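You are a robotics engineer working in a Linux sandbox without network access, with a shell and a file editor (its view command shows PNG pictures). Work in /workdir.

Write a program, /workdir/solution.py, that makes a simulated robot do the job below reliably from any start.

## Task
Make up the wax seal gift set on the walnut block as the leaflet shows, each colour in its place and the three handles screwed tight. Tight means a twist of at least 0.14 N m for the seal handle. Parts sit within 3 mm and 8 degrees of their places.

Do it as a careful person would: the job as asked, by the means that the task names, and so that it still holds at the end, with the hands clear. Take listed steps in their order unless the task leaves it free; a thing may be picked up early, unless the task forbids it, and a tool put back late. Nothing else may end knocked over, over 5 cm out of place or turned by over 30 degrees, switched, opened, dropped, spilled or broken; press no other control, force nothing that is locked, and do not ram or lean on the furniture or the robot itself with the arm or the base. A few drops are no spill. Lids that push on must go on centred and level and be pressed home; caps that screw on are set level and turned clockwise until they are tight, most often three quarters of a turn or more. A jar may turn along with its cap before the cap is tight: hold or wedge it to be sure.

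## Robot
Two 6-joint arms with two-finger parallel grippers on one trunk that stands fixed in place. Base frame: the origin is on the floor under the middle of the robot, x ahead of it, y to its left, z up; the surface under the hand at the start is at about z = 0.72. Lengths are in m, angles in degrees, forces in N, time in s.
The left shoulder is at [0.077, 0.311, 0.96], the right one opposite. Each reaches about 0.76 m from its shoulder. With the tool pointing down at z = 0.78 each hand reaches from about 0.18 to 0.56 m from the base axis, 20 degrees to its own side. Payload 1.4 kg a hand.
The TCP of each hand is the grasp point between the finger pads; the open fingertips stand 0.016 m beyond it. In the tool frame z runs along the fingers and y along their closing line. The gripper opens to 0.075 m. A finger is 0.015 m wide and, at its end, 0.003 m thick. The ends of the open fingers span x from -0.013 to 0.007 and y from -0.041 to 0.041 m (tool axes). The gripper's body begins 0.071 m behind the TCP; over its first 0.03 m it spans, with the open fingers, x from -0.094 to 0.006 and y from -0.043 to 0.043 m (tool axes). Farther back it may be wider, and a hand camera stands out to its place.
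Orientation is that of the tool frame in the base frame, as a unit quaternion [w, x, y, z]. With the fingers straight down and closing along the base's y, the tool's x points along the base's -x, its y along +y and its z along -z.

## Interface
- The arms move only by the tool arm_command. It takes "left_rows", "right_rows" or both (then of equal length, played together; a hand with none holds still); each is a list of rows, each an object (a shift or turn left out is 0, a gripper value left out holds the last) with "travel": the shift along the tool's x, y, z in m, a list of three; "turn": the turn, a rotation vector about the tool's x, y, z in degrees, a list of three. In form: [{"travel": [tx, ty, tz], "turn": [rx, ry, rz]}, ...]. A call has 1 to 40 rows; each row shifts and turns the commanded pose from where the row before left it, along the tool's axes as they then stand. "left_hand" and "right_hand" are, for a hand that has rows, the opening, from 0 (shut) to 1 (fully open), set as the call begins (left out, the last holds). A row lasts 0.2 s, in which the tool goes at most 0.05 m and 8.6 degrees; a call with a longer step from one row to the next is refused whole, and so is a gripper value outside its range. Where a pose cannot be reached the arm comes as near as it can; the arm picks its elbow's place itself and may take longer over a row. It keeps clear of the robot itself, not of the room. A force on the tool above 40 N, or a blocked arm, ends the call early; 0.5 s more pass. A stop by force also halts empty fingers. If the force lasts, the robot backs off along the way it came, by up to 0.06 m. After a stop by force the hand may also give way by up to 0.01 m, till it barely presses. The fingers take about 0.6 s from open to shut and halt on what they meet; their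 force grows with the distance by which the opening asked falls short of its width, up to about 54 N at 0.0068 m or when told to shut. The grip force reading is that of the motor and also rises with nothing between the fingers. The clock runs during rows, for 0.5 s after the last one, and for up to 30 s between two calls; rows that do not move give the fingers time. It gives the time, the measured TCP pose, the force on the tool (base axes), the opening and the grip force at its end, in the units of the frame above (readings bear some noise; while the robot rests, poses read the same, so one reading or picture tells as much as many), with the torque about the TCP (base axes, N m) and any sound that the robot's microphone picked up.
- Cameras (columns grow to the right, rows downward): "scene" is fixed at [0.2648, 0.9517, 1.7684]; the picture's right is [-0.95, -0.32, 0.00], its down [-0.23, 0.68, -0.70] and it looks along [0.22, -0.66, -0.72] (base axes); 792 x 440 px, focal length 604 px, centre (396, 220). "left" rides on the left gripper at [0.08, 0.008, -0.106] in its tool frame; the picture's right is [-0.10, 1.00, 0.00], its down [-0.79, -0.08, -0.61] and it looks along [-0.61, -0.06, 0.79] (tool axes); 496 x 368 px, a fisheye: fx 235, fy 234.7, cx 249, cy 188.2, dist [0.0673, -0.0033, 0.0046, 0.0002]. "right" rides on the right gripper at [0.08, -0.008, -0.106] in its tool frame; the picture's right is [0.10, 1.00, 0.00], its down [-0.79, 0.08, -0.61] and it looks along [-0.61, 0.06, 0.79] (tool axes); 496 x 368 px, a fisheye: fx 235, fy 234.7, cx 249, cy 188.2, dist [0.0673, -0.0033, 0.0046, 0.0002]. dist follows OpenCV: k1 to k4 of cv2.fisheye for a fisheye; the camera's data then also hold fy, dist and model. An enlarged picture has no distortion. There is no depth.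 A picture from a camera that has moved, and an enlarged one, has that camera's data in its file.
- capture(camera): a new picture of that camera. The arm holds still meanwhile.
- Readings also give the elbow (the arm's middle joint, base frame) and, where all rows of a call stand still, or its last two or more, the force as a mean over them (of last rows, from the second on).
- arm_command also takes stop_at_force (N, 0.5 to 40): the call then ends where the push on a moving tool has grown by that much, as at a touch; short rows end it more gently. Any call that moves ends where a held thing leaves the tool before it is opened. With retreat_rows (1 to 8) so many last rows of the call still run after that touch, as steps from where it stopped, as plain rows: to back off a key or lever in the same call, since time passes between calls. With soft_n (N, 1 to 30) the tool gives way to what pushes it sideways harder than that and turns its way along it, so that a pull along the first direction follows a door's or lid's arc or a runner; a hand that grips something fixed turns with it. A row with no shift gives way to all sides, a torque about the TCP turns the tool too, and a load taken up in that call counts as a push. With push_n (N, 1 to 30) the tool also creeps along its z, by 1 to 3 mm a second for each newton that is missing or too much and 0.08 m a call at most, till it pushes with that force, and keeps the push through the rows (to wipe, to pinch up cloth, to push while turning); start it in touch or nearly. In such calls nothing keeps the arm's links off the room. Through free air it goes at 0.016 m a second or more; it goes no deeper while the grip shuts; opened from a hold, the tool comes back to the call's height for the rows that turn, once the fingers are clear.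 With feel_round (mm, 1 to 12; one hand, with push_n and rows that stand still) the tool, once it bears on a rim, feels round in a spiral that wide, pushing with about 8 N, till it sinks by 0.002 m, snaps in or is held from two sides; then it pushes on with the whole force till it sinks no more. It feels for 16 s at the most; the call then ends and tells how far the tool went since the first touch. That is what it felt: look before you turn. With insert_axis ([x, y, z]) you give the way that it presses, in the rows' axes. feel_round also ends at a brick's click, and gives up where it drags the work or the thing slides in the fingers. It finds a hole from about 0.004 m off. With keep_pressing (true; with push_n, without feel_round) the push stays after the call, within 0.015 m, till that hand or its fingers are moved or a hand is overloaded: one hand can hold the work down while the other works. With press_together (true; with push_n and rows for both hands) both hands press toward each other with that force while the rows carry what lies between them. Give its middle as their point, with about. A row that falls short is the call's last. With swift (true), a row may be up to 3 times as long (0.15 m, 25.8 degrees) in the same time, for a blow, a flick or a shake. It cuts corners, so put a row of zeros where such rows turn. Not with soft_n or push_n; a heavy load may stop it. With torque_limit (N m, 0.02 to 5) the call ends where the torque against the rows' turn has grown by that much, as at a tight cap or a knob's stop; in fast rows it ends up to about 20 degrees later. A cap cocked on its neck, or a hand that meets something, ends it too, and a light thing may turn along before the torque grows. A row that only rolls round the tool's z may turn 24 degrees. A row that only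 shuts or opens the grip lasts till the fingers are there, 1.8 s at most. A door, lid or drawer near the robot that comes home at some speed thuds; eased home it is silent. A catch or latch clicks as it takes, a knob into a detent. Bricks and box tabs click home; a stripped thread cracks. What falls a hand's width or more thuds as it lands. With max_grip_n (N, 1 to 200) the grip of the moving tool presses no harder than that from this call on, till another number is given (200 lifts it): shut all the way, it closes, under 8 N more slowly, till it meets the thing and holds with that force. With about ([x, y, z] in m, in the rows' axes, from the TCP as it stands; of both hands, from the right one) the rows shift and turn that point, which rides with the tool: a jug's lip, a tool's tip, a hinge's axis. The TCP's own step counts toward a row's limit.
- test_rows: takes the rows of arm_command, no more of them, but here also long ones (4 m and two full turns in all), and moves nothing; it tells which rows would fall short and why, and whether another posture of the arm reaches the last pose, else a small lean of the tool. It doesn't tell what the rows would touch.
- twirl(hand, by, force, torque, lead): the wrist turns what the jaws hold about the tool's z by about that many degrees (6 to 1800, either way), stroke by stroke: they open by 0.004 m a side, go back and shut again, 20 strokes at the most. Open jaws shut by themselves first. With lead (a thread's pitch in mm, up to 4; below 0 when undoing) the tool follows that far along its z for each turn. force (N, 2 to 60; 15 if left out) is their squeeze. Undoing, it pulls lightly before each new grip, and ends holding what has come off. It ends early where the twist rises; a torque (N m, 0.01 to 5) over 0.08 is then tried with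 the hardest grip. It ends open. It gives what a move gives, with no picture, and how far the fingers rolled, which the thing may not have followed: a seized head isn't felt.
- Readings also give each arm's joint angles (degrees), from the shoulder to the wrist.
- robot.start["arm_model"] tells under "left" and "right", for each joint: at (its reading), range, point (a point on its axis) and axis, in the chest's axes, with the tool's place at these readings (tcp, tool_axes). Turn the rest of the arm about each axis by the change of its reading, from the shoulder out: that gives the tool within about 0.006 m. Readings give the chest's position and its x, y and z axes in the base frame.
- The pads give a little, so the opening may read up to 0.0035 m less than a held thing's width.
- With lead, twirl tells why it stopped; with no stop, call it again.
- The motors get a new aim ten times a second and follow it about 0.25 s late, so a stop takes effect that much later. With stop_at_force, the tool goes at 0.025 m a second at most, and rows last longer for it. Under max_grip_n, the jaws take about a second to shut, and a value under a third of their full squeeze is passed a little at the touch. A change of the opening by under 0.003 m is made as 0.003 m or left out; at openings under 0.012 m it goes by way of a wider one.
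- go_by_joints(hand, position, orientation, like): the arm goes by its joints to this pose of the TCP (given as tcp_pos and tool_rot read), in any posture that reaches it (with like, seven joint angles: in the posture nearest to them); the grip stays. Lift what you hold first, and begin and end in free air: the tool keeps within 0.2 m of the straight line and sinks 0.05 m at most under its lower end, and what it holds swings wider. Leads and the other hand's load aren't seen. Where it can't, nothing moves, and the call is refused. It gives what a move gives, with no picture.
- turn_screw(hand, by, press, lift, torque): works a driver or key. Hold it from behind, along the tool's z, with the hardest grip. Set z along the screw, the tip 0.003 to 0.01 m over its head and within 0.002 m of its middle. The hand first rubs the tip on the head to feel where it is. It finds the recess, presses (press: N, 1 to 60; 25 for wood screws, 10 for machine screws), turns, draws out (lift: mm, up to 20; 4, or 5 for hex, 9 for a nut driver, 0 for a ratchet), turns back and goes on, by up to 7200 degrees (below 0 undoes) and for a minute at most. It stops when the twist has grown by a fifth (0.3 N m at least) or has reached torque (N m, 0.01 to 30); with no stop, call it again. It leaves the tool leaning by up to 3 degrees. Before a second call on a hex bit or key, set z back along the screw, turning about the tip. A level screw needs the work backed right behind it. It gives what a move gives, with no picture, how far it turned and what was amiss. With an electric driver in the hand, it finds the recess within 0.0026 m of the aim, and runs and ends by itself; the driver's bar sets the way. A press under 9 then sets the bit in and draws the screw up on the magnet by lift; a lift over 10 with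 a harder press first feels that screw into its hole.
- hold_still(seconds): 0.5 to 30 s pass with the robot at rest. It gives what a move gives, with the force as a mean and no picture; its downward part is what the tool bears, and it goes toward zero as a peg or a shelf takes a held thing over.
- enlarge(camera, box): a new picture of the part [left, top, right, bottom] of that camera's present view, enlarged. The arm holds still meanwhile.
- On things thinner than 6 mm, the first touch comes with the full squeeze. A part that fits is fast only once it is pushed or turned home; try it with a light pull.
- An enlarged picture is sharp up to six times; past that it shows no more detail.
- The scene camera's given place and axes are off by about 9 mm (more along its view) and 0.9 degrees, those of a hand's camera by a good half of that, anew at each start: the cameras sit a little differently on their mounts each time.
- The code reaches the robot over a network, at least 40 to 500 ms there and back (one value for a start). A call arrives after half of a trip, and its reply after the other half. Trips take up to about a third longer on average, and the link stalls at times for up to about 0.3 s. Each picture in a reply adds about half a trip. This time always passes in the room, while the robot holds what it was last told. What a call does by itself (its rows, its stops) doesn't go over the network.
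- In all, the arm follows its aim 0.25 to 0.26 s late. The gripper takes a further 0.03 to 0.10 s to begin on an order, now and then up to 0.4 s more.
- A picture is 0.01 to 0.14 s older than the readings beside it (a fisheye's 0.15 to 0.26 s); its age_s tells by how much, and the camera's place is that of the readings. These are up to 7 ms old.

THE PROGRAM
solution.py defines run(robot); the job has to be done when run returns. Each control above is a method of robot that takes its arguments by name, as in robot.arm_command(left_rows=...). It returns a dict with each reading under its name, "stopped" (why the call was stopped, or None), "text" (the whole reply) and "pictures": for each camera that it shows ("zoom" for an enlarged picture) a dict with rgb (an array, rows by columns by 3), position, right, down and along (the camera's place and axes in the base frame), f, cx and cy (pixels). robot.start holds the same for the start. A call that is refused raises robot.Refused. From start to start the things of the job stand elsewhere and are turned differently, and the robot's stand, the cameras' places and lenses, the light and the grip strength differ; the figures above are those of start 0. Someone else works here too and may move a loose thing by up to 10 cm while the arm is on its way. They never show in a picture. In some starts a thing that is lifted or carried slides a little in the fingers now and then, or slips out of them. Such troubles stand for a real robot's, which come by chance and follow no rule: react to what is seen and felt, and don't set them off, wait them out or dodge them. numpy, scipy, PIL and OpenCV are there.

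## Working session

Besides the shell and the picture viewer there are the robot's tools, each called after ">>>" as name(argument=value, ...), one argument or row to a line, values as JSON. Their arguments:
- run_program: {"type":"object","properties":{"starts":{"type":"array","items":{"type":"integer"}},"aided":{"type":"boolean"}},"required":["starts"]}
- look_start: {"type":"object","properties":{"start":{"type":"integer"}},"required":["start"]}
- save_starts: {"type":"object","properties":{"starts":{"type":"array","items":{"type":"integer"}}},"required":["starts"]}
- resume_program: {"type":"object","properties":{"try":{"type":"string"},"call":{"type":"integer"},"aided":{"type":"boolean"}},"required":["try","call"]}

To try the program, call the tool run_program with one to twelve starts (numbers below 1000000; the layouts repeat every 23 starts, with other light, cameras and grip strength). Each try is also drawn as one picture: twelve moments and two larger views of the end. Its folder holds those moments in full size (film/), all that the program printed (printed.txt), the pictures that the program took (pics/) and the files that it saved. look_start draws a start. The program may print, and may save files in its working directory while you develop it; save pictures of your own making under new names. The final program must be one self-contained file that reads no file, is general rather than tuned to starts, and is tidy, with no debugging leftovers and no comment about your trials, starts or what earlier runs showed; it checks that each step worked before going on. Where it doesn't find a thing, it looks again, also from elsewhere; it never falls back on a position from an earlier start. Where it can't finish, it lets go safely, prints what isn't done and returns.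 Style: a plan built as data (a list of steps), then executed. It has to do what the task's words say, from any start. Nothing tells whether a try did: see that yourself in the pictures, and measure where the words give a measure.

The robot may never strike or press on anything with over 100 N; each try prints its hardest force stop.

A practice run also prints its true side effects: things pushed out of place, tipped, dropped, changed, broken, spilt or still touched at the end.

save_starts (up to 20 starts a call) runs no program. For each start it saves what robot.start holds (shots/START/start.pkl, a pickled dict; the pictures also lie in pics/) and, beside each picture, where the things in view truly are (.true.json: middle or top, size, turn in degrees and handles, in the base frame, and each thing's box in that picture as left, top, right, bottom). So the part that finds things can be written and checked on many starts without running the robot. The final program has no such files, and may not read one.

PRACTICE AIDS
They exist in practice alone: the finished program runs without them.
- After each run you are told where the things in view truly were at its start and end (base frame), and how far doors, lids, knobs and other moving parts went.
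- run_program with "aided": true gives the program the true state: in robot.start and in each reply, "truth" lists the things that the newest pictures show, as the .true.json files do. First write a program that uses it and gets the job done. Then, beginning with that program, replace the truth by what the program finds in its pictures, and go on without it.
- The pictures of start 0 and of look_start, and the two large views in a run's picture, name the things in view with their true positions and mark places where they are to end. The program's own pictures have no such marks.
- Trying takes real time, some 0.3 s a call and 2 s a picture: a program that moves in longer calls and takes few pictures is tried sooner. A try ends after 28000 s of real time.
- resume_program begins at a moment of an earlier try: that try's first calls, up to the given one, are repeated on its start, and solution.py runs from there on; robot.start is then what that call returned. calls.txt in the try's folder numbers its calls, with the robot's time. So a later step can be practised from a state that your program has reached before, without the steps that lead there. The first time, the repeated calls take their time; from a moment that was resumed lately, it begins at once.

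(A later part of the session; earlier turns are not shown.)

```bash
cd /workdir/runs; awk '/STEP 14/{p=1} p&&/ stroke/{n++} n>=3{exit} p' 031_start79/trace.txt | grep -v "anchor" | cut -c1-150 | tail -62
```

```text
594  995    fit hexagonal die q0.00 at [  36.  -100.    -6.8] t0.0 moved [0. 0. 0.] [0. 0. 0.] TRUE[ 1 -1 -1] t0
594  995    fit pink handle q0.94 at [  36.  -100.    14.4] t1.2 moved [1.2 0.1 0.2] [ 0.1 -0.8  0.2] TRUE[1 0 0] t0
594  995   gap 5.2 err [ 0.1  4.1 -0.9] F [-4.2, 0.8, -0.2] M [0.04, 0.03, -0.05]
597 1000    loc q0.45 shown0.19 [0.2 0.2 0.1] [-0.9 -1.2 -0.5]
597 1000    fit hexagonal die q0.74 at [ 35.6 -99.8  -6.1] t1.2 moved [-0.3 -1.2 -0.1] [-0.7  0.2  0.7] TRUE[ 2 -1 -1] t0
597 1000    fit pink handle q0.59 at [ 35.3 -99.8  14.4] t2.2 moved [1.8 2.8 0.4] [ 2.  -1.3 -0.6] TRUE[1 0 0] t0
597 1000   gap 4.4 err [-0.9  2.9 -1.4] F [0.7, 0.9, 0.1] M [0.0, -0.01, 0.01]
600 1006    loc q0.43 shown0.28 [-0.8 -0.1 -0.3] [ 0.5 -0.3 -1.1]
600 1006    fit hexagonal die q0.77 at [  35.9 -100.5   -6.5] t1.1 moved [ 0.5 -1.  -0. ] [-0.3 -0.6  0.3] TRUE[ 1  0 -1] t0
600 1006    fit pink handle q0.56 at [  35.7 -100.7   14. ] t1.8 moved [-1.7  2.3 -0.1] [1.6 1.1 0.1] TRUE[ 0 -1  1] t0
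600 1006   gap 4.5 err [-0.3  2.7 -2.5] F [-3.7, 4.9, -0.6] M [-0.04, 0.02, -0.03]
601 1008   shut w25.9 g41.9 F [-2.4, 3.0, -2.3]
603 1016   pressed [ 0.1  1.8 -0.2] [ 0.6 -0.5  0.8] F [-4.2, 0.7, -0.5] M [0.06, -0.02, 0.05] w25.6
605 1018    loc q0.46 shown0.21 [ 0.4 -0.2  0.2] [-0.5  3.  -0.9]
605 1018    fit hexagonal die q0.00 at [  36.  -100.    -6.8] t0.0 moved [0. 0. 0.] [0. 0. 0.] TRUE[ 0  0 -1] t0
605 1018    fit pink handle q0.88 at [  36.  -100.    13.7] t0.6 moved [ 0.6 -0.1  0.1] [-0.1 -0.4 -0. ] TRUE[0 0 0] t0
605 1018   gap 4.5 err [-0.5  3.  -0.9] F [-4.5, 1.6, -0.5] M [0.01, -0.03, 0.02]
608 1029   shut w25.6 g40.8 F [-3.4, 3.4, -1.2]
610 1037   pressed [1.8 1.3 1. ] [ 0.5 -0.2  0.7] F [-5.3, 2.7, 0.7] M [0.03, -0.03, 0.06] w25.6
612 1038    loc q0.47 shown0.21 [ 0.5 -0.1  0.1] [-0.7  2.8 -1. ]
612 1038    fit hexagonal die q0.00 at [  36.  -100.    -6.8] t0.0 moved [0. 0. 0.] [0. 0. 0.] TRUE[ 0  0 -1] t0
612 1038    fit pink handle q0.92 at [  36.  -100.    13.7] t1.2 moved [ 1.2 -0.2  0.2] [-0.1 -0.8 -0. ] TRUE[0 1 0] t0
612 1038   gap 4.5 err [-0.7  2.8 -1. ] F [-3.8, 1.0, 0.3] M [0.01, -0.03, 0.02]
616 1050   shut w25.6 g41.0 F [-3.1, 2.8, -0.6]
618 1058   pressed [1.8 1.4 0.5] [ 0.8 -0.2  0.6] F [-4.3, 1.5, 1.2] M [0.04, -0.02, 0.03] w25.6
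620 1060    loc q0.45 shown0.21 [ 0.4 -0.2  0.1] [-1.   2.5 -1.5]
620 1060    fit hexagonal die q0.00 at [  36.  -100.    -6.8] t0.0 moved [0. 0. 0.] [0. 0. 0.] TRUE[ 0  0 -1] t0
620 1060    fit pink handle q0.00 at [  36.  -100.    13.7] t0.0 moved [0. 0. 0.] [0. 0. 0.] TRUE[ 0  0 -1] t0
620 1060 SETBACK the pink handle does not show on its die
620 1060 RECOVER 
623 1064 STEP 14 the pink handle tight on the hexagonal die cpu 99
626 1069    loc q0.45 shown0.29 [0.4 0.  0.4] [-1.3  1.7 -1.4]
626 1069    fit pink handle q0.65 at [ 35.6 -99.7  12.7] t1.1 moved [0.9 0.7 0.1] [ 0.1 -0.3 -1. ] TRUE[0 0 0] t0
626 1069  sits pink handle True 1.1
626 1069  stroke left 132 lean40
629 1075    loc q0.48 shown0.21 [ 0.6 -0.2  0. ] [-0.9  1.5 -0.4]
629 1075    fit hexagonal die q0.00 at [  36.  -100.    -6.8] t0.0 moved [0. 0. 0.] [0. 0. 0.] TRUE[ 0  0 -1] t0
629 1075    fit pink handle q0.95 at [  35.9 -100.    12.5] t1.5 moved [ 1.5 -0.1  0. ] [-0.1 -1.  -1.2] TRUE[0 1 0] t0
629 1075   gap 3.3 err [-0.9  1.5 -0.4] F [0.1, 0.1, 1.3] M [0.05, -0.01, -0.02]
632 1078    loc q0.48 shown0.21 [-0.   0.1  0.2] [ 0.9  2.2 -0.8]
632 1078    fit hexagonal die q0.59 at [  36.4 -100.    -6.9] t0.1 moved [ 0.1 -0.1 -2.5] [ 0.4  0.  -0.1] TRUE[ 0  0 -1] t0
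632 1078    fit pink handle q0.94 at [  36.3 -100.    12.9] t1.4 moved [ 1.3 -0.4  0.1] [-0.3 -0.8  0.4] TRUE[0 1 0] t0
632 1078   gap 3.8 err [-0.   3.7 -1.2] F [1.8, -0.8, 0.0] M [0.03, 0.02, 0.01]
635 1083    loc q0.44 shown0.19 [-0.1  0.3  0. ] [-1.2 -0.6 -0.3]
635 1083    fit hexagonal die q0.68 at [ 35.5 -99.6  -6.2] t1.4 moved [-0.4 -1.3 -4.4] [-0.8  0.5  0.6] TRUE[ 1  0 -1] t0
635 1083    fit pink handle q0.57 at [ 35.1 -99.5  12.9] t2.6 moved [2.2 3.3 0.3] [ 2.3 -1.5 -0.7] TRUE[0 1 0] t0
635 1083   gap 3.1 err [-1.2  3.1 -1.5] F [1.2, -0.3, -0.2] M [0.02, 0.0, -0.04]
638 1089    loc q0.44 shown0.29 [-0.8 -0.3 -0.2] [ 0.7 -0.6 -0.8]
638 1089    fit hexagonal die q0.73 at [  35.6 -100.2   -6.4] t1.2 moved [ 0.6 -1.  -4.2] [-0.6 -0.3  0.4] TRUE[ 1  0 -1] t0
638 1089    fit pink handle q0.59 at [  35.2 -100.4   12.7] t1.8 moved [-1.7  2.4 -0.4] [1.6 1.1 0.1] TRUE[0 0 0] t0
638 1089   gap 3.2 err [-0.5  2.5 -2.3] F [-3.5, 3.6, 0.3] M [-0.03, 0.0, 0.01]
639 1091   shut w25.6 g41.2 F [-3.3, 3.0, -1.0]
641 1100   pressed [0.1 1.1 1.7] [0.2 0.2 0.9] F [0.1, 0.8, 1.9] M [0.03, 0.03, 0.07] w25.6
643 1101    loc q0.47 shown0.21 [ 0.4 -0.1  0.2] [-0.8  2.5 -0.8]
643 1101    fit hexagonal die q0.00 at [  36.  -100.    -6.8] t0.0 moved [0. 0. 0.] [0. 0. 0.] TRUE[ 0  0 -1] t0
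643 1101    fit pink handle q0.00 at [  36.  -100.    12.4] t0.0 moved [0. 0. 0.] [0. 0. 0.] TRUE[0 0 0] t0
643 1101 SETBACK the pink handle does not show on its die
643 1101 RECOVER 
646 1105 STEP 14 the pink handle tight on the hexagonal die cpu 100
649 1110    loc q0.44 shown0.29 [0.4 0.  0.3] [-1.7  1.7 -1.1]
649 1110    fit pink handle q0.64 at [ 35.8 -99.8  12. ] t1.2 moved [ 0.9  0.7 -0.1] [ 0.3 -0.4 -0.3] TRUE[0 0 0] t0
649 1110  sits pink handle True 0.9
```

```bash
cd /workdir/dev && ls && wc -l geo.py vis.py things.py hand.py see.py plan.py work.py job.py tr.py build.py; ls /workdir /workdir/* | head -80
```

```text
am.py
build.py
c14.py
c15.py
c17.py
c19.py
c20.py
c21.py
c22.py
c23.py
c24.py
c25.py
c26.py
c27.py
c28.py
c28_old.py
c29.py
c30.py
c31.py
c32.py
c33.py
c34.py
c35.py
c36.py
c37.py
c38.py
c39.py
c40.py
c41.py
c42.py
c43.py
c44.py
c45.py
c46.py
c47.py
c48.py
c49.py
c50.py
c51.py
c52.py
c53.py
c54.py
c55.py
c56.py
c57.py
c58.py
c59.py
c60.py
c61.py
c62.py
c63.py
c64.py
c65.py
c66.py
c67.py
c68.py
c69.py
c70.py
c71.py
dbg.py
e10.py
e11.py
e12.py
e5.py
e7.py
e8.py
err018.pkl
geo.py
hand.py
job.py
lib.py
loceval.py
mk.sh
ml.py
mo.py
mont.py
old
ov.py
plan.py
poses018.pkl
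poses018b.pkl
rec.py
see.py
sm.sh
sv.py
things.py
tr.py
vis.py
work.py
x1.py
xl.py
   201 geo.py
   147 vis.py
   202 things.py
   273 hand.py
   242 see.py
   218 plan.py
   495 work.py
    51 job.py
   122 tr.py
    12 build.py
  1963 total
/workdir/solution.py

/workdir:
dev
pics
runs
shots
solution.py
start0

/workdir/dev:
am.py
build.py
c14.py
c15.py
c17.py
c19.py
c20.py
c21.py
c22.py
c23.py
c24.py
c25.py
c26.py
c27.py
c28.py
c28_old.py
c29.py
c30.py
c31.py
c32.py
c33.py
c34.py
c35.py
c36.py
c37.py
c38.py
c39.py
c40.py
c41.py
c42.py
c43.py
c44.py
c45.py
c46.py
c47.py
c48.py
c49.py
c50.py
c51.py
c52.py
c53.py
c54.py
c55.py
c56.py
c57.py
c58.py
c59.py
c60.py
c61.py
c62.py
c63.py
c64.py
c65.py
c66.py
c67.py
c68.py
c69.py
c70.py
c71.py
dbg.py
e10.py
e11.py
e12.py
e5.py
e7.py
e8.py
err018.pkl
```

```bash
cd /workdir/dev && cat job.py && cat build.py
```

```text
# ---------------------------------------------------------------- the job

Step = namedtuple("Step", "aim action arguments", defaults=[()])

STICKS = {"red stick": "slot 1", "green stick": "slot 2", "blue stick": "slot 3", "purple stick": "slot 4"}
LIGHT = {"tea light": "round pocket"}
DIES = {f"{shape} die": f"{shape} pocket" for shape in ("square", "hexagonal", "triangular")}
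SEALS = {"teal handle": "square die", "pink handle": "hexagonal die", "yellow handle": "triangular die"}

PLAN = [
    Step("the block found", Bench.find_block),
    Step("the table looked over", Bench.survey),
    *[Step(f"the {name} in {slot}", Bench.lay, (name, slot)) for name, slot in STICKS.items()],
    Step("the sticks checked", Bench.check, (*STICKS,)),
    *[Step(f"the {name} in the {pocket}", Bench.lay, (name, pocket)) for name, pocket in {**LIGHT, **DIES}.items()],
    Step("the tea light and the dies checked", Bench.check, (*LIGHT, *DIES)),
    Step("the handles within easy reach", Bench.gather),
    *[Step(f"the {name} tight on the {die}", Bench.screw_on, (name, die)) for name, die in SEALS.items()],
    Step("the whole set checked", Bench.check, (*PARTS,)),
]
TRIES = 8


def attempt(bench, step):
    try:
        step.action(bench, *step.arguments)
        return True
    except Exception as trouble:
        print(f"Setback on the way to {step.aim}: {trouble}")
        with suppress(Exception):
            bench.recover()
        return False


def run(robot):
    """Always does the first step that is still open; a part that comes loose opens its steps again."""
    bench, done, tries = Bench(robot), set(), dict.fromkeys(PLAN, TRIES)
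    while step := next((s for s in (PLAN if PLAN[0] in done else PLAN[:1]) if s not in done and tries[s]), None):
        tries[step] -= 1
        worked = attempt(bench, step)
        done = {s for s in done if bench.upset.isdisjoint(s.arguments)} | ({step} if worked else set())
        bench.upset.clear()
    for hand in bench.hands:
        with suppress(Setback, robot.Refused):
            if hand.anchors:
                bench.park(hand)
    for step in PLAN:
        if step not in done:
            print(f"Not done: {step.aim}")
"""build.py [final | steps=0,1,5 | resume=RUN,START,STEP]"""
import sys,glob,pickle,base64
A=dict(a.split('=') if '=' in a else (a,1) for a in sys.argv[1:])
s=''.join(open(f'/workdir/dev/{f}.py').read() for f in 'geo vis things hand see plan work job'.split())
if 'final' not in A:
    R=''
    if 'resume' in A:
        run,start,step=map(int,A['resume'].split(',')); d=glob.glob(f'/workdir/runs/{run:03d}_start{start}')[0]
        m=[m for m in pickle.load(open(d+'/log.pkl','rb'))['marks'] if m['step']==step][0]; R=base64.b64encode(pickle.dumps(m)).decode(); print(d.split('/')[-1],'call',m['call'])
    s+='\nLIMIT=%s'%A.get('limit',4)+'\nRESUME=%r\nSTEPS=%r\n'%(R,[int(x) for x in A['steps'].split(',')] if 'steps' in A else None)+open('/workdir/dev/tr.py').read()
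if 'exp' in A: s+=open('/workdir/dev/%s.py'%A['exp']).read()
open('/workdir/solution.py','w').write(s); compile(s,'s','exec')
```

```bash
cd /workdir/dev && cat geo.py vis.py
```

```text
from collections import namedtuple
from contextlib import suppress
from dataclasses import dataclass
from functools import cache, cached_property
from itertools import product

import cv2
import numpy as np
from scipy.interpolate import interp1d
from scipy.spatial import ConvexHull
from scipy.spatial.transform import Rotation

# ---------------------------------------------------------------- geometry

MM = 0.001
X, Y, Z = np.eye(3)


def unit(v):
    v = np.asarray(v, float)
    return v / np.maximum(np.linalg.norm(v, axis=-1, keepdims=True), 1e-12)


def length(v):
    return np.linalg.norm(v, axis=-1)


def shift(p):
    T = np.eye(4)
    T[:3, 3] = p
    return T


def frame(R, p=(0, 0, 0)):
    T = shift(p)
    T[:3, :3] = R
    return T


def turn(vector, about=(0, 0, 0)):
    """Rotation by a vector in degrees about a point."""
    R = cv2.Rodrigues(np.radians(np.asarray(vector, float)))[0]
    return frame(R, about - R @ about)


def turn_of(T):
    return Rotation.from_matrix(T[:3, :3]).as_rotvec(degrees=True)


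def inv(T):
    return np.linalg.inv(T)


def apply(T, points):
    return np.asarray(points) @ T[:3, :3].T + T[:3, 3]


def angle(a, b):
    return np.degrees(np.arccos(np.clip(unit(a) @ unit(b), -1, 1)))


def bearing(v):
    return np.degrees(np.arctan2(v[1], v[0]))


def swing(a, b):
    """Rotation vector of the shortest turn from direction a to direction b."""
    return unit(np.cross(a, b) + 1e-9 * X) * angle(a, b)


def offset(A, B):
    """What takes pose A to pose B: a rotation vector and a shift, in the axes that both are given in."""
    return turn_of(B @ inv(A)), B[:3, 3] - A[:3, 3]


def nudged(T, rotation, travel):
    """Poses turned about their own origins and shifted."""
    moved = turn(rotation) @ T
    moved[..., :3, 3] = T[..., :3, 3] + travel
    return moved


def alike(T, other, mm, degrees):
    """Which poses are near another one."""
    trace = (T[..., :3, :3] * other[:3, :3]).sum((-1, -2))
    return (length(T[..., :3, 3] - other[:3, 3]) < mm * MM) & (trace > 1 + 2 * np.cos(np.radians(degrees)))


def polygon(sides, inner, phase=0.0):
    a = np.radians(phase + (np.arange(sides) + 0.5) * 360 / sides)
    return inner / np.cos(np.pi / sides) * np.stack([np.cos(a), np.sin(a)], 1)


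def rectangle(x, y):
    return np.array([[x, y], [-x, y], [-x, -y], [x, -y]]) / 2


def ring(outline, z):
    return np.c_[outline, np.full(len(outline), z)]


def spread(A, B, gap):
    """Points about a gap apart on the segments A-B, and the segment of each."""
    count = np.maximum(1, np.round(length(B - A) / gap)).astype(int)
    index = np.repeat(np.arange(len(A)), count)
    part = (np.arange(count.sum()) - np.repeat(np.cumsum(count) - count, count) + 0.5) / count[index]
    return A[index] + (B - A)[index] * part[:, None], index


class Solid:
    """A convex body, whose square edges may be rounded."""

    def __init__(self, corners, rounding=0.0):
        hull, self.rounding = ConvexHull(corners), rounding
        self.corners = hull.points[hull.vertices]
        self.planes = hull.equations[np.unique(hull.equations.round(5) + 0.0, axis=0, return_index=True)[1]]
        face = np.repeat(np.arange(len(hull.simplices)), 3)
        k = np.tile(np.arange(3), len(hull.simplices))
        other = hull.neighbors[face, k]
        bend = (hull.equations[face, :3] * hull.equations[other, :3]).sum(1)
        keep = (face < other) & (bend < 0.9999)
        self.ends = [hull.points[hull.simplices[face, (k + i) % 3]][keep] for i in (1, 2)]
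        self.sides = hull.equations[face[keep]], hull.equations[other[keep]]
        self.sharp = bend[keep] < 0.6
        self.middle = self.corners.mean(0)
        self.radius = length(self.corners - self.middle).max()

    def distance(self, points):
        return (points @ self.planes[:, :3].T + self.planes[:, 3]).max(-1)

    def entry(self, eye, points):
        """How far from the eye to each point the line of sight enters the body (inf where it misses)."""
        start = self.planes @ np.r_[eye, 1]
        slope = (points - eye) @ self.planes[:, :3].T + 1e-12
        t = -start / slope
        enter, leave = np.where(slope < 0, t, 0).max(1), np.where(slope > 0, t, np.inf).min(1)
        return np.where(enter < leave, enter, np.inf)

    def edges(self, eye, gap):
        """Points on the edges that face the eye, their directions, and which of them lie on the outline."""
        first, second = (side @ np.r_[eye, 1] > 0 for side in self.sides)
        keep = (first != second) | (first & self.sharp)
        A, B = (end[keep] for end in self.ends)
        points, i = spread(A, B, gap * np.clip(length(B - A) / (30 * MM), 1, 3))
        along = unit(B - A)[i]
        along *= np.sign((np.cross(points - eye, along) * (self.middle - points)).sum(1))[:, None]
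        inward, outline = unit(np.cross(points - eye, along)), (first != second)[keep][i]
        cut = sum(abs((side[keep][i, :3] * inward).sum(1)) for side in self.sides) - 1
        return points + inward * (self.rounding * outline * cut)[:, None], along, outline


def prism(outline, low, high, rounding=0.0):
    return Solid(np.r_[ring(outline, low), ring(outline, high)] * MM, rounding * MM)


def lathe(*profile, sides=28):
    return Solid(np.concatenate([ring(polygon(sides, r), z) for z, r in profile]) * MM)


def box(low, high):
    return Solid(np.array(np.meshgrid(*zip(low, high))).reshape(3, -1).T * MM)


class Shape:
    """A rigid thing made of convex bodies."""

    def __init__(self, *solids):
        self.solids = solids
        self.corners = np.concatenate([s.corners for s in solids])
        self.middle = np.r_[self.corners[:, :2].mean(0), (self.corners[:, 2].min() + self.corners[:, 2].max()) / 2]
        self.radius = length(self.corners - self.middle).max()

    @cached_property
    def surface(self):
        """Points a few millimetres apart all over the thing."""
        points = [self.corners]
        for solid in self.solids:
            steps = [np.linspace(a, b, int((b - a) / (3.5 * MM)) + 2) for a, b in zip(solid.corners.min(0), solid.corners.max(0))]
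            grid = np.array(list(product(*steps)))
            depth = grid @ solid.planes[:, :3].T + solid.planes[:, 3]
            onto = grid - solid.planes[depth.argmax(1), :3] * depth.max(1, keepdims=True)
            points.append(onto[(abs(depth.max(1)) < 2 * MM) & (solid.distance(onto) < 0.2 * MM)])
        return np.concatenate(points)

    def distance(self, points):
        return np.min([s.distance(points) for s in self.solids], 0)

    def entry(self, eye, points):
        return np.min([s.entry(eye, points) for s in self.solids], 0)

    def edges(self, eye, gap):
        """Visible edge points; along an outline the thing lies to the right in the picture."""
        found = []
        for solid in self.solids:
            points, along, outline = solid.edges(eye, gap)
            beside = points - 0.2 * MM * unit(np.cross(points - eye, along))
            entry = np.min([np.full(len(points), np.inf)]
                           + [s.entry(eye, beside) for s in self.solids if s is not solid], 0)
            keep = (entry > 1.005) & (np.isinf(entry) | (entry > 1.02) | ~outline)
            found.append((points[keep], along[keep], (outline & np.isinf(entry))[keep]))
        return [np.concatenate(x) for x in zip(*found)]


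# ---------------------------------------------------------------- pictures

GAMMA = 1.5
TONES = np.float32([[0.3, 2, 0], [0.5, -2, 1.5], [0.2, 0, -1.5]]) / GAMMA

# Where each colour lies in the plane of red over green and green over blue.
PALETTE = {
    "plain": [(0, 0.05), (0.3, 0.4), (0.55, 0.55), (0.62, 0.65), (0.65, 0.3), (1.0, 0.35), (-0.1, 0.15)],
    "red": [(2.1, 0.05), (1.65, 0.05), (1.7, 0.35)],
    "green": [(-1.1, 0.5), (-0.85, 0.45), (-0.58, 0.3), (-0.45, 0.62), (-0.1, 0.65)],
    "blue": [(-0.6, -0.72), (-0.35, -0.45), (-0.05, -0.48)],
    "purple": [(0.9, -0.85), (0.65, -0.6), (0.95, -0.58)],
    "teal": [(-1.25, 0), (-0.8, 0)],
    "pink": [(1.05, -0.17), (0.8, -0.1)],
    "gold": [(0.5, 1.55), (0.5, 1.1), (0.2, 0.95), (0.8, 1.3), (1.05, 1.9)],
}


@cache
def nearness(colour, faded):
    """A table over the colour plane: 1 where this colour is the nearest by far, 0 where another is.

    A faded colour, as glare leaves it, has only to be told from the plain ones."""
    grid = np.dstack(np.meshgrid(*[np.arange(-2.5, 2.5, 0.05)] * 2))
    own, others = PALETTE[colour], [spot for name in PALETTE if name != colour for spot in PALETTE[name]]
    if faded:
        own, others = np.r_[own, np.array(own[:2]) * 0.5, np.array(own[:1]) * 0.3], PALETTE["plain"] + PALETTE["gold"]
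    own, others = (length(grid[:, :, None] - np.array(spots)).min(2) for spots in (own, others))
    return np.clip(0.5 + 2 * (others - own), 0, 1).astype(np.float32)


def sample(image, pixels):
    grid = pixels.astype(np.float32).reshape(len(pixels), -1, 2)
    values = cv2.remap(image, grid, None, cv2.INTER_LINEAR, borderMode=cv2.BORDER_REPLICATE)
    return values.reshape(pixels.shape[:-1] + image.shape[2:])


class View:
    """An enlarged picture. tone holds log brightness, red over green and green over blue."""

    def __init__(self, picture, pose):
        self.rgb, self.pose = picture["rgb"], pose
        self.f, self.centre = picture["f"], np.array([picture["cx"], picture["cy"]]) - 0.5
        self.light = cv2.GaussianBlur((self.rgb.astype(np.float32) + 15) ** GAMMA, (0, 0), 0.8)
        self.tone = np.log(self.light) @ TONES
        self.outline = cache(self.outline)

    @property
    def eye(self):
        return self.pose[:3, 3]

    def likeness(self, colour, faded=False):
        bright = self.tone[..., 0]
        if colour == "pale":
            return np.clip(2 * (bright - np.percentile(bright, 25) - 0.15), 0, 1)
        if colour == "white":
            tint = length(self.tone[..., 1:] - np.float32([0.1, 0.15]))
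            return np.clip(5 * (bright - np.median(bright) - 0.15), 0, 1) * np.clip(2.7 - 9 * tint, 0, 1)
        like = sample(nearness(colour, faded and colour != "gold"), (self.tone[..., 1:] + 2.5) / 0.05)
        glare = (self.rgb[..., 1] > 225) * (self.tone[..., 1] < 0.15) * np.clip(0.5 + 2 * self.tone[..., 2], 0, 1)
        return np.maximum(like, glare) if colour == "gold" else like

    def outline(self, colour):
        """What lies inside the outline of a part of this colour, brass included; a tea light's cup has none of its own."""
        return None if colour == "white" else np.maximum(self.likeness(colour, faded=True), self.likeness("gold"))

    def pixels(self, points):
        local = (points - self.eye) @ self.pose[:3, :3]
        return local[..., :2] / np.maximum(local[..., 2:], 1e-3) * self.f + self.centre

    def rays(self, pixels):
        flat = (np.asarray(pixels, float) - self.centre) / self.f
        return unit(np.concatenate([flat, np.ones_like(flat[..., :1])], -1) @ self.pose[:3, :3].T)

    def on_level(self, pixels, z):
        rays = self.rays(pixels)
        return self.eye + rays * (z - self.eye[2]) / np.minimum(rays[..., 2:], -1e-3)

    def shows(self, pixels, border=3):
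        return ((pixels > border) & (pixels < np.array(self.rgb.shape[1::-1]) - 1 - border)).all(-1)

    def hidden(self, points, things):
        hidden = np.zeros(len(points), bool)
        for shape, T in things:
            back = inv(T)
            hidden |= shape.entry(apply(back, self.eye), apply(back, points)) < 0.99
        return hidden


def edge_marks(view, shape, T, likeness, blockers, span):
    """Looks across every visible edge of a shape for steps in the picture."""
    gap = max(0.6 * MM, 5 * length(T[:3, 3] - view.eye) / view.f)
    points, along, outline = shape.edges(apply(inv(T), view.eye), gap)
    points, along = apply(T, points), along @ T[:3, :3].T
    pixels = view.pixels(points)
    keep = view.shows(pixels)
    keep[keep] = ~view.hidden(points[keep], blockers)
    if keep.sum() < 12:
        return None
    points, along, outline, pixels = points[keep], along[keep], outline[keep], pixels[keep]
    tangent = unit(view.pixels(points + 1e-4 * along) - pixels)
    normal = tangent[:, ::-1] * [-1, 1]
    steps = np.arange(-np.ceil(span) - 4, np.ceil(span) + 5)
    line = pixels[:, None] + steps[:, None] * normal[:, None]
    light = np.mean([sample(view.light, line + k * tangent[:, None]) for k in (-2, 0, 2)], 0)
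    change = length((light[:, 2:] - light[:, :-2]) / cv2.blur(light, (11, 1))[:, 1:-1] @ TONES)
    before, peak, after = change[:, 2:-4], change[:, 3:-3], change[:, 4:-2]
    place = steps[4:-4] + 0.5 * np.clip((before - after) / np.minimum(before - 2 * peak + after, -1e-6), -1, 1)
    weight = (peak >= before) * (peak > after) * peak ** 2 / (peak ** 2 + 0.07 ** 2) * (peak > 0.025)
    if likeness is not None:
        like = sample(likeness, line)
        inside, outside = like[:, 7:-1], like[:, 1:-7]
        weight = weight * np.where(outline[:, None], np.clip(0.2 + 0.3 * inside + inside - outside, 0.03, 1), 0.7)
    return points, normal, place, weight


def fit(view, shape, T, turns, shifts, blockers, likeness=None, span=12.0, expected=None, pivot=None):
    """Moves a shape till its edges lie on the picture's, and tells what share of them do.

    turns (degrees, about the pivot) and shifts (mm) tell how far it is likely to be from the expected pose:
    one number, one for each axis, or three directions as columns."""
    pivot = shift(shape.middle if pivot is None else pivot)
    expected = (T if expected is None else expected) @ pivot
    turns, shifts = (np.array(v) if np.ndim(v) == 2 else np.eye(3) * v for v in (turns, shifts))
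    widths = [span * 0.6 ** i for i in range(12) if span * 0.6 ** i > 1.2] + [1.0, 0.8]
    for width in widths:
        marks = edge_marks(view, shape, T, likeness, blockers, 2.5 * width)
        if marks is None:
            return T, 0.0
        points, normal, place, weight = marks
        local = (points - view.eye) @ view.pose[:3, :3]
        pull = np.c_[normal, -(normal * local[:, :2]).sum(1) / local[:, 2]] * view.f / local[:, 2:]
        pull = pull @ view.pose[:3, :3].T
        J = np.c_[np.cross(points - (T @ pivot)[:3, 3], pull) @ np.radians(turns), pull @ shifts * MM]
        rotation, travel = offset(T @ pivot, expected)
        home = np.r_[inv(turns) @ rotation, inv(shifts) @ travel / MM]
        step = np.zeros(6)
        for _ in range(4):
            near = weight * np.exp(-0.5 * ((place - (J @ step)[:, None]) / width) ** 2)
            total = near.sum(1) + 1e-9
            trust = total / (total + 0.15) / (2.0 * width) ** 2
            target = (near * place).sum(1) / total
            step = np.linalg.solve(J.T @ (J * trust[:, None]) + np.eye(6), J.T @ (trust * target) + home)
        T = nudged(T @ pivot, turns @ step[:3], shifts @ step[3:] * MM) @ inv(pivot)
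    return T, float((weight * np.exp(-0.5 * ((place - (J @ step)[:, None]) / 1.2) ** 2)).max(1).mean())
```

```bash
cd /workdir/dev && cat things.py
```

```text
# ---------------------------------------------------------------- the kit
# Sizes are in mm. Places are given in the block's frame: from the middle of its top, x from the lettering to
# the far edge, z up.

TABLE, POCKET_DEPTH = -28 * MM, 6.8 * MM
POCKETS = {
    "slot 1": ((0, 105), lambda e: rectangle(91.7 + 2 * e, 14.2 + 2 * e)),
    "slot 2": ((0, 75), lambda e: rectangle(91.7 + 2 * e, 14.2 + 2 * e)),
    "slot 3": ((0, 45), lambda e: rectangle(91.7 + 2 * e, 14.2 + 2 * e)),
    "slot 4": ((0, 15), lambda e: rectangle(91.7 + 2 * e, 14.2 + 2 * e)),
    "round pocket": ((-36, -98), lambda e: polygon(16, 19.8 + e)),
    "triangular pocket": ((-32, -40), lambda e: polygon(3, 10.5 + e, 180)),
    "hexagonal pocket": ((36, -100), lambda e: polygon(6, 14 + e)),
    "square pocket": ((36, -40), lambda e: polygon(4, 12.5 + e)),
}
BOARD, PEG_STRIP = box((-120, -370, -28), (120, 370, -19)), box((20, -355, -19), (70, -175, -13))
FRAME, BLOCK = box((-88, -143, -19), (88, 143, -10)), box((-75, -130, -10), (75, 130, 0))
PEGS = [prism(polygon(8, 3) + (45, y), -13, -4) for y in (-200, -265, -330)]


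class Fixture(Shape):
    """The block in its frame on the board. Of the pockets, the rims show and a part of the pale floors."""

    def __init__(self):
        super().__init__(BOARD, PEG_STRIP, FRAME, BLOCK, *PEGS)
        self.feet = [ring(rectangle(151.5, 261.5), -10.3) * MM, ring(rectangle(176, 286), -19) * MM]
        self.rings = [[ring(outline(e) + middle, z) * MM for e, z in ((0, -6.6), (0, -1), (0.75, 0))]
                      for middle, outline in POCKETS.values()]

    def edges(self, eye, gap):
        def sides(loop):
            return unit(np.roll(loop, -1, 0) - loop)

        def depth_inside(points, loop):
            seen = eye + (points - eye) * (loop[0, 2] - eye[2]) / (points[:, 2:] - eye[2])
            return ((seen[:, None] - loop) * np.cross(Z, sides(loop))).sum(-1).min(1)

        points, along, _ = super().edges(eye, gap)
        found = [(points, along, np.zeros(len(points), bool))]
        for loop in self.feet:
            points, i = spread(loop, np.roll(loop, -1, 0), 3 * gap)
            keep = RAISED.entry(eye, points) > 0.99
            found.append((points[keep], sides(loop)[i][keep], np.zeros(keep.sum(), bool)))
        for loops in self.rings:
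            for loop in loops:
                points, i = spread(loop, np.roll(loop, -1, 0), gap)
                inside = [depth_inside(points, other) for other in loops if other is not loop]
                pale = np.min(inside, 0) > 0
                keep = pale | ((loop is loops[2]) & (inside[0] < -3 * MM))
                found.append((points[keep], -sides(loop)[i][keep], pale[keep]))
        return [np.concatenate(x) for x in zip(*found)]


class Relief:
    """The heights of what is on the table, on a grid of millimetres."""
    HALF = np.array([420, 640])

    def __init__(self, things=(), heights=None):
        self.heights = np.full(2 * self.HALF, TABLE, np.float32) if heights is None else heights.copy()
        for shape, T in things:
            for solid in shape.solids:
                corners = self.cells(apply(T, solid.corners))
                i, j = np.mgrid[tuple(slice(c.min(), c.max() + 1) for c in corners)]
                planes = solid.planes @ inv(T)
                side = (np.dstack([i, j]) - self.HALF) * MM @ planes[:, :2].T + planes[:, 3]
                level = -side / np.where(abs(planes[:, 2]) < 1e-6, 1e-6, planes[:, 2])
                top, bottom = level[..., planes[:, 2] > -1e-6].min(-1), level[..., planes[:, 2] <= -1e-6].max(-1)
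                self.heights[i, j] = np.maximum(self.heights[i, j], np.where(top > bottom, top, TABLE))

    def cells(self, points):
        return tuple(np.clip(np.rint(points[..., k] / MM).astype(int) + n, 0, 2 * n - 1) for k, n in enumerate(self.HALF))

    def pocketed(self):
        heights = self.heights.copy()
        for middle, outline in POCKETS.values():
            cv2.fillConvexPoly(heights, np.int32(np.rint(outline(0) + middle + self.HALF))[:, ::-1], -POCKET_DEPTH)
        return Relief(heights=heights)

    def widened(self, mm):
        return Relief(heights=(cv2.dilate if mm > 0 else cv2.erode)(self.heights, np.ones((2 * abs(mm) + 1,) * 2)))

    def gap(self, points):
        return points[..., 2] - self.heights[self.cells(points)]

    def landings(self, points, direction, ahead):
        """The distances ahead at which points that go in a direction touch down."""
        down = self.gap(points + ahead[:, None, None] * direction).min(1) <= 0
        return ahead[1:][down[1:] & ~down[:-1]]


FIXTURE, RAISED, HERE = Fixture(), Shape(BOARD, FRAME, BLOCK), np.eye(4)
FLOORS = Shape(*[prism(outline(-1) + middle, -4, -3) for middle, outline in POCKETS.values()])
GROUND = Relief([(FIXTURE, HERE)])
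SURFACE = GROUND.pocketed()
FOOTING = SURFACE.widened(-2)


def tilted(tilt, headings):
    return [(turn(Z * heading) @ turn(Y * tilt))[:3, 2] for heading in headings]


def spins(count, axis=Z, about=(0, 0, 0)):
    return np.array([turn(axis * 360 * i / count, about) for i in range(count)])


# Where a part may be pinched. The place is a frame on the part with the pads closing along y and the tool coming
# down z, leaning by one of the angles. The fingertips go this deep below it; None puts the pads' middle on it.
# A part that yields rolls into line with pads that meet it askew.
Pinch = namedtuple("Pinch", "place width gap angles depth yields cost")


class Form:
    """A kind of part. rests and leanings are its directions that point up when it lies level or against something,
    turns are those that leave it as it was, slides those that leave most of its edges in line, and from its tips
    it falls back by itself when it is let go. views tells how ill it is judged, by the sight's angle to the vertical."""
    tips, slides, stable, play = [], [], 1, 2.5 * MM
    views = [0, 25, 66, 81], [1.5, 0, 0, 2.5]

    def lean(self, T):
        return min(angle(T[2, :3], up) for up in self.rests)

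    def usual(self, T):
        return np.interp(T[2, :3] @ self.rests[0], [-0.9, -0.1, 1], [0.55, 0.88, 1])

    def as_felt(self, hold, width):
        """The hold that agrees with the width between the fingers."""
        return hold

    def apart(self, A, B):
        """The angle between two poses."""
        traces = (A[:3, :3].T @ B[:3, :3] * self.turns[:, :3, :3]).sum((1, 2))
        return np.degrees(np.arccos(np.clip((traces.max() - 1) / 2, -1, 1)))


class Stick(Form):
    shape = skin = Shape(prism(rectangle(90, 13), 0, 15, rounding=1.4))
    rests, leanings, yaw_step, guesses = [Z, Y], [unit(Z + Y), unit(Z - Y)], 6, 4
    turns = (spins(2)[:, None] @ spins(2, X, shape.middle)).reshape(-1, 4, 4)
    tips, stable, squeeze = [30 * X, -30 * X], 2, 20
    slides = [shift(11 * MM * X), shift(-11 * MM * X)]
    views = [0, 25, 54, 63, 81], [1.5, 0, 0, 1.5, 3.5]
    pinches = [Pinch(shift([x * MM, 0, 7.5 * MM]) @ turn(X * roll) @ shift(Z * height / 2 * MM), width, 7,
                     range(-45, 61, 15), depth, True, abs(x) / 50 + (7 - depth) / 2)
               for x in (-24, 0, 24) for roll, width, height, depth in
               ((0, 13, 15, 7), (0, 13, 15, 4.5), (90, 15, 13, 6), (90, 15, 13, 3.5))]

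    def as_felt(self, hold, width):
        return hold if (abs(hold[1, 1]) > 0.7) == (width < 14 * MM) else turn(X * 90, self.shape.middle) @ hold


class TeaLight(Form):
    shape, skin = Shape(lathe((0, 18.55), (15.8, 18.55))), Shape(lathe((15.3, 18.55), (15.8, 18.55)))
    rests, leanings, yaw_step, guesses = [Z], tilted(22, [0]), 45, 5
    turns, squeeze = spins(36), 10
    pinches = [Pinch(shift(16 * MM * Z), 38, 8, range(-30, 51, 10), 8, False, 0)]


class Die(Form):
    yaw_step, guesses, squeeze, stable, tips = 12, 10, 40, 2, [30 * X, -30 * X, 30 * Y, -30 * Y]

    def __init__(self, sides, inner, phase=0):
        stud = lathe((16, 3.95), (23.5, 3.95), (25, 2.95), sides=20)
        self.shape = self.skin = Shape(prism(polygon(sides, inner, phase), 0, 16, rounding=0.3), stud)
        headings = np.linspace(0, 360 / sides, 12 // sides, endpoint=False)
        self.rests = [Z] + tilted(90, [phase + 180])
        self.leanings = tilted(21, headings) + tilted(42, headings) + tilted(150, headings[::2])
        self.turns = spins(sides)
        by_stud = [Pinch(shift(25 * MM * Z) @ turn(Z * spin), 7.9, 4.5, range(-60, 101, 10), 8, False, 0)
                   for spin in range(0, 360 // sides, 15)]
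        edge = turn(Z * (phase + 180)) @ shift(np.array([inner * (2 if sides == 3 else 1), 0, 8]) * MM) @ turn(Y * 90)
        by_faces = [Pinch(edge @ turn(Z * spin), 16, 6, range(-45, 46, 15), 13 if sides == 3 else 6.5, True, 1)
                    for spin in (90, -90)]
        by_sides = [Pinch(shift(8 * MM * Z) @ turn(X * flip) @ shift(8 * MM * Z) @ turn(Z * (phase + spin)),
                          inner * (3 if sides == 3 else 2), 6, range(-45, 61, 15), 10, False, 2)
                    for flip in (0, 180) for spin in (90, -90)]
        self.pinches = by_stud + by_faces + by_sides


class Handle(Form):
    shape = Shape(lathe((0, 7.9), (12, 7.9)), lathe((12, 7.9), (16.5, 9.4), (26, 6.9)),
                  lathe((26, 6.9), (50, 13.45), (66, 13.45), (70, 11.3), (75, 5.9)))
    skin = Shape(*shape.solids[1:])
    rests, leanings, yaw_step, guesses = tilted(83, [0]) + [Z], tilted(105, [0]), 10, 5
    turns, tips, squeeze, play = spins(60), [18 * Y, -18 * Y], 40, 4 * MM
    views = [9, 15, 25, 66, 81], [8, 1, 0, 0, 2.5]
    pinches = [Pinch(shift(58 * MM * Z), 27, 11, [*range(-150, -29, 15), *range(15, 151, 9)], None, False, 0)]
    pinches += [Pinch(shift(55 * MM * Z) @ turn(Y * 90) @ turn(Z * spin), 27, 6, range(-45, 46, 9), depth, False, cost)
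                for depth, cost in ((6, 3), (1, 4.5), (-2, 7)) for spin in (0, 180)]


Part = namedtuple("Part", "name colour form")
STICK, HANDLE = Stick(), Handle()
PARTS = {part.name: part for part in [
    Part("red stick", "red", STICK), Part("green stick", "green", STICK),
    Part("blue stick", "blue", STICK), Part("purple stick", "purple", STICK),
    Part("tea light", "white", TeaLight()),
    Part("pink handle", "pink", HANDLE), Part("teal handle", "teal", HANDLE), Part("yellow handle", "gold", HANDLE),
    Part("triangular die", "gold", Die(3, 10, 180)), Part("square die", "gold", Die(4, 12)),
    Part("hexagonal die", "gold", Die(6, 13.5)),
]}
```

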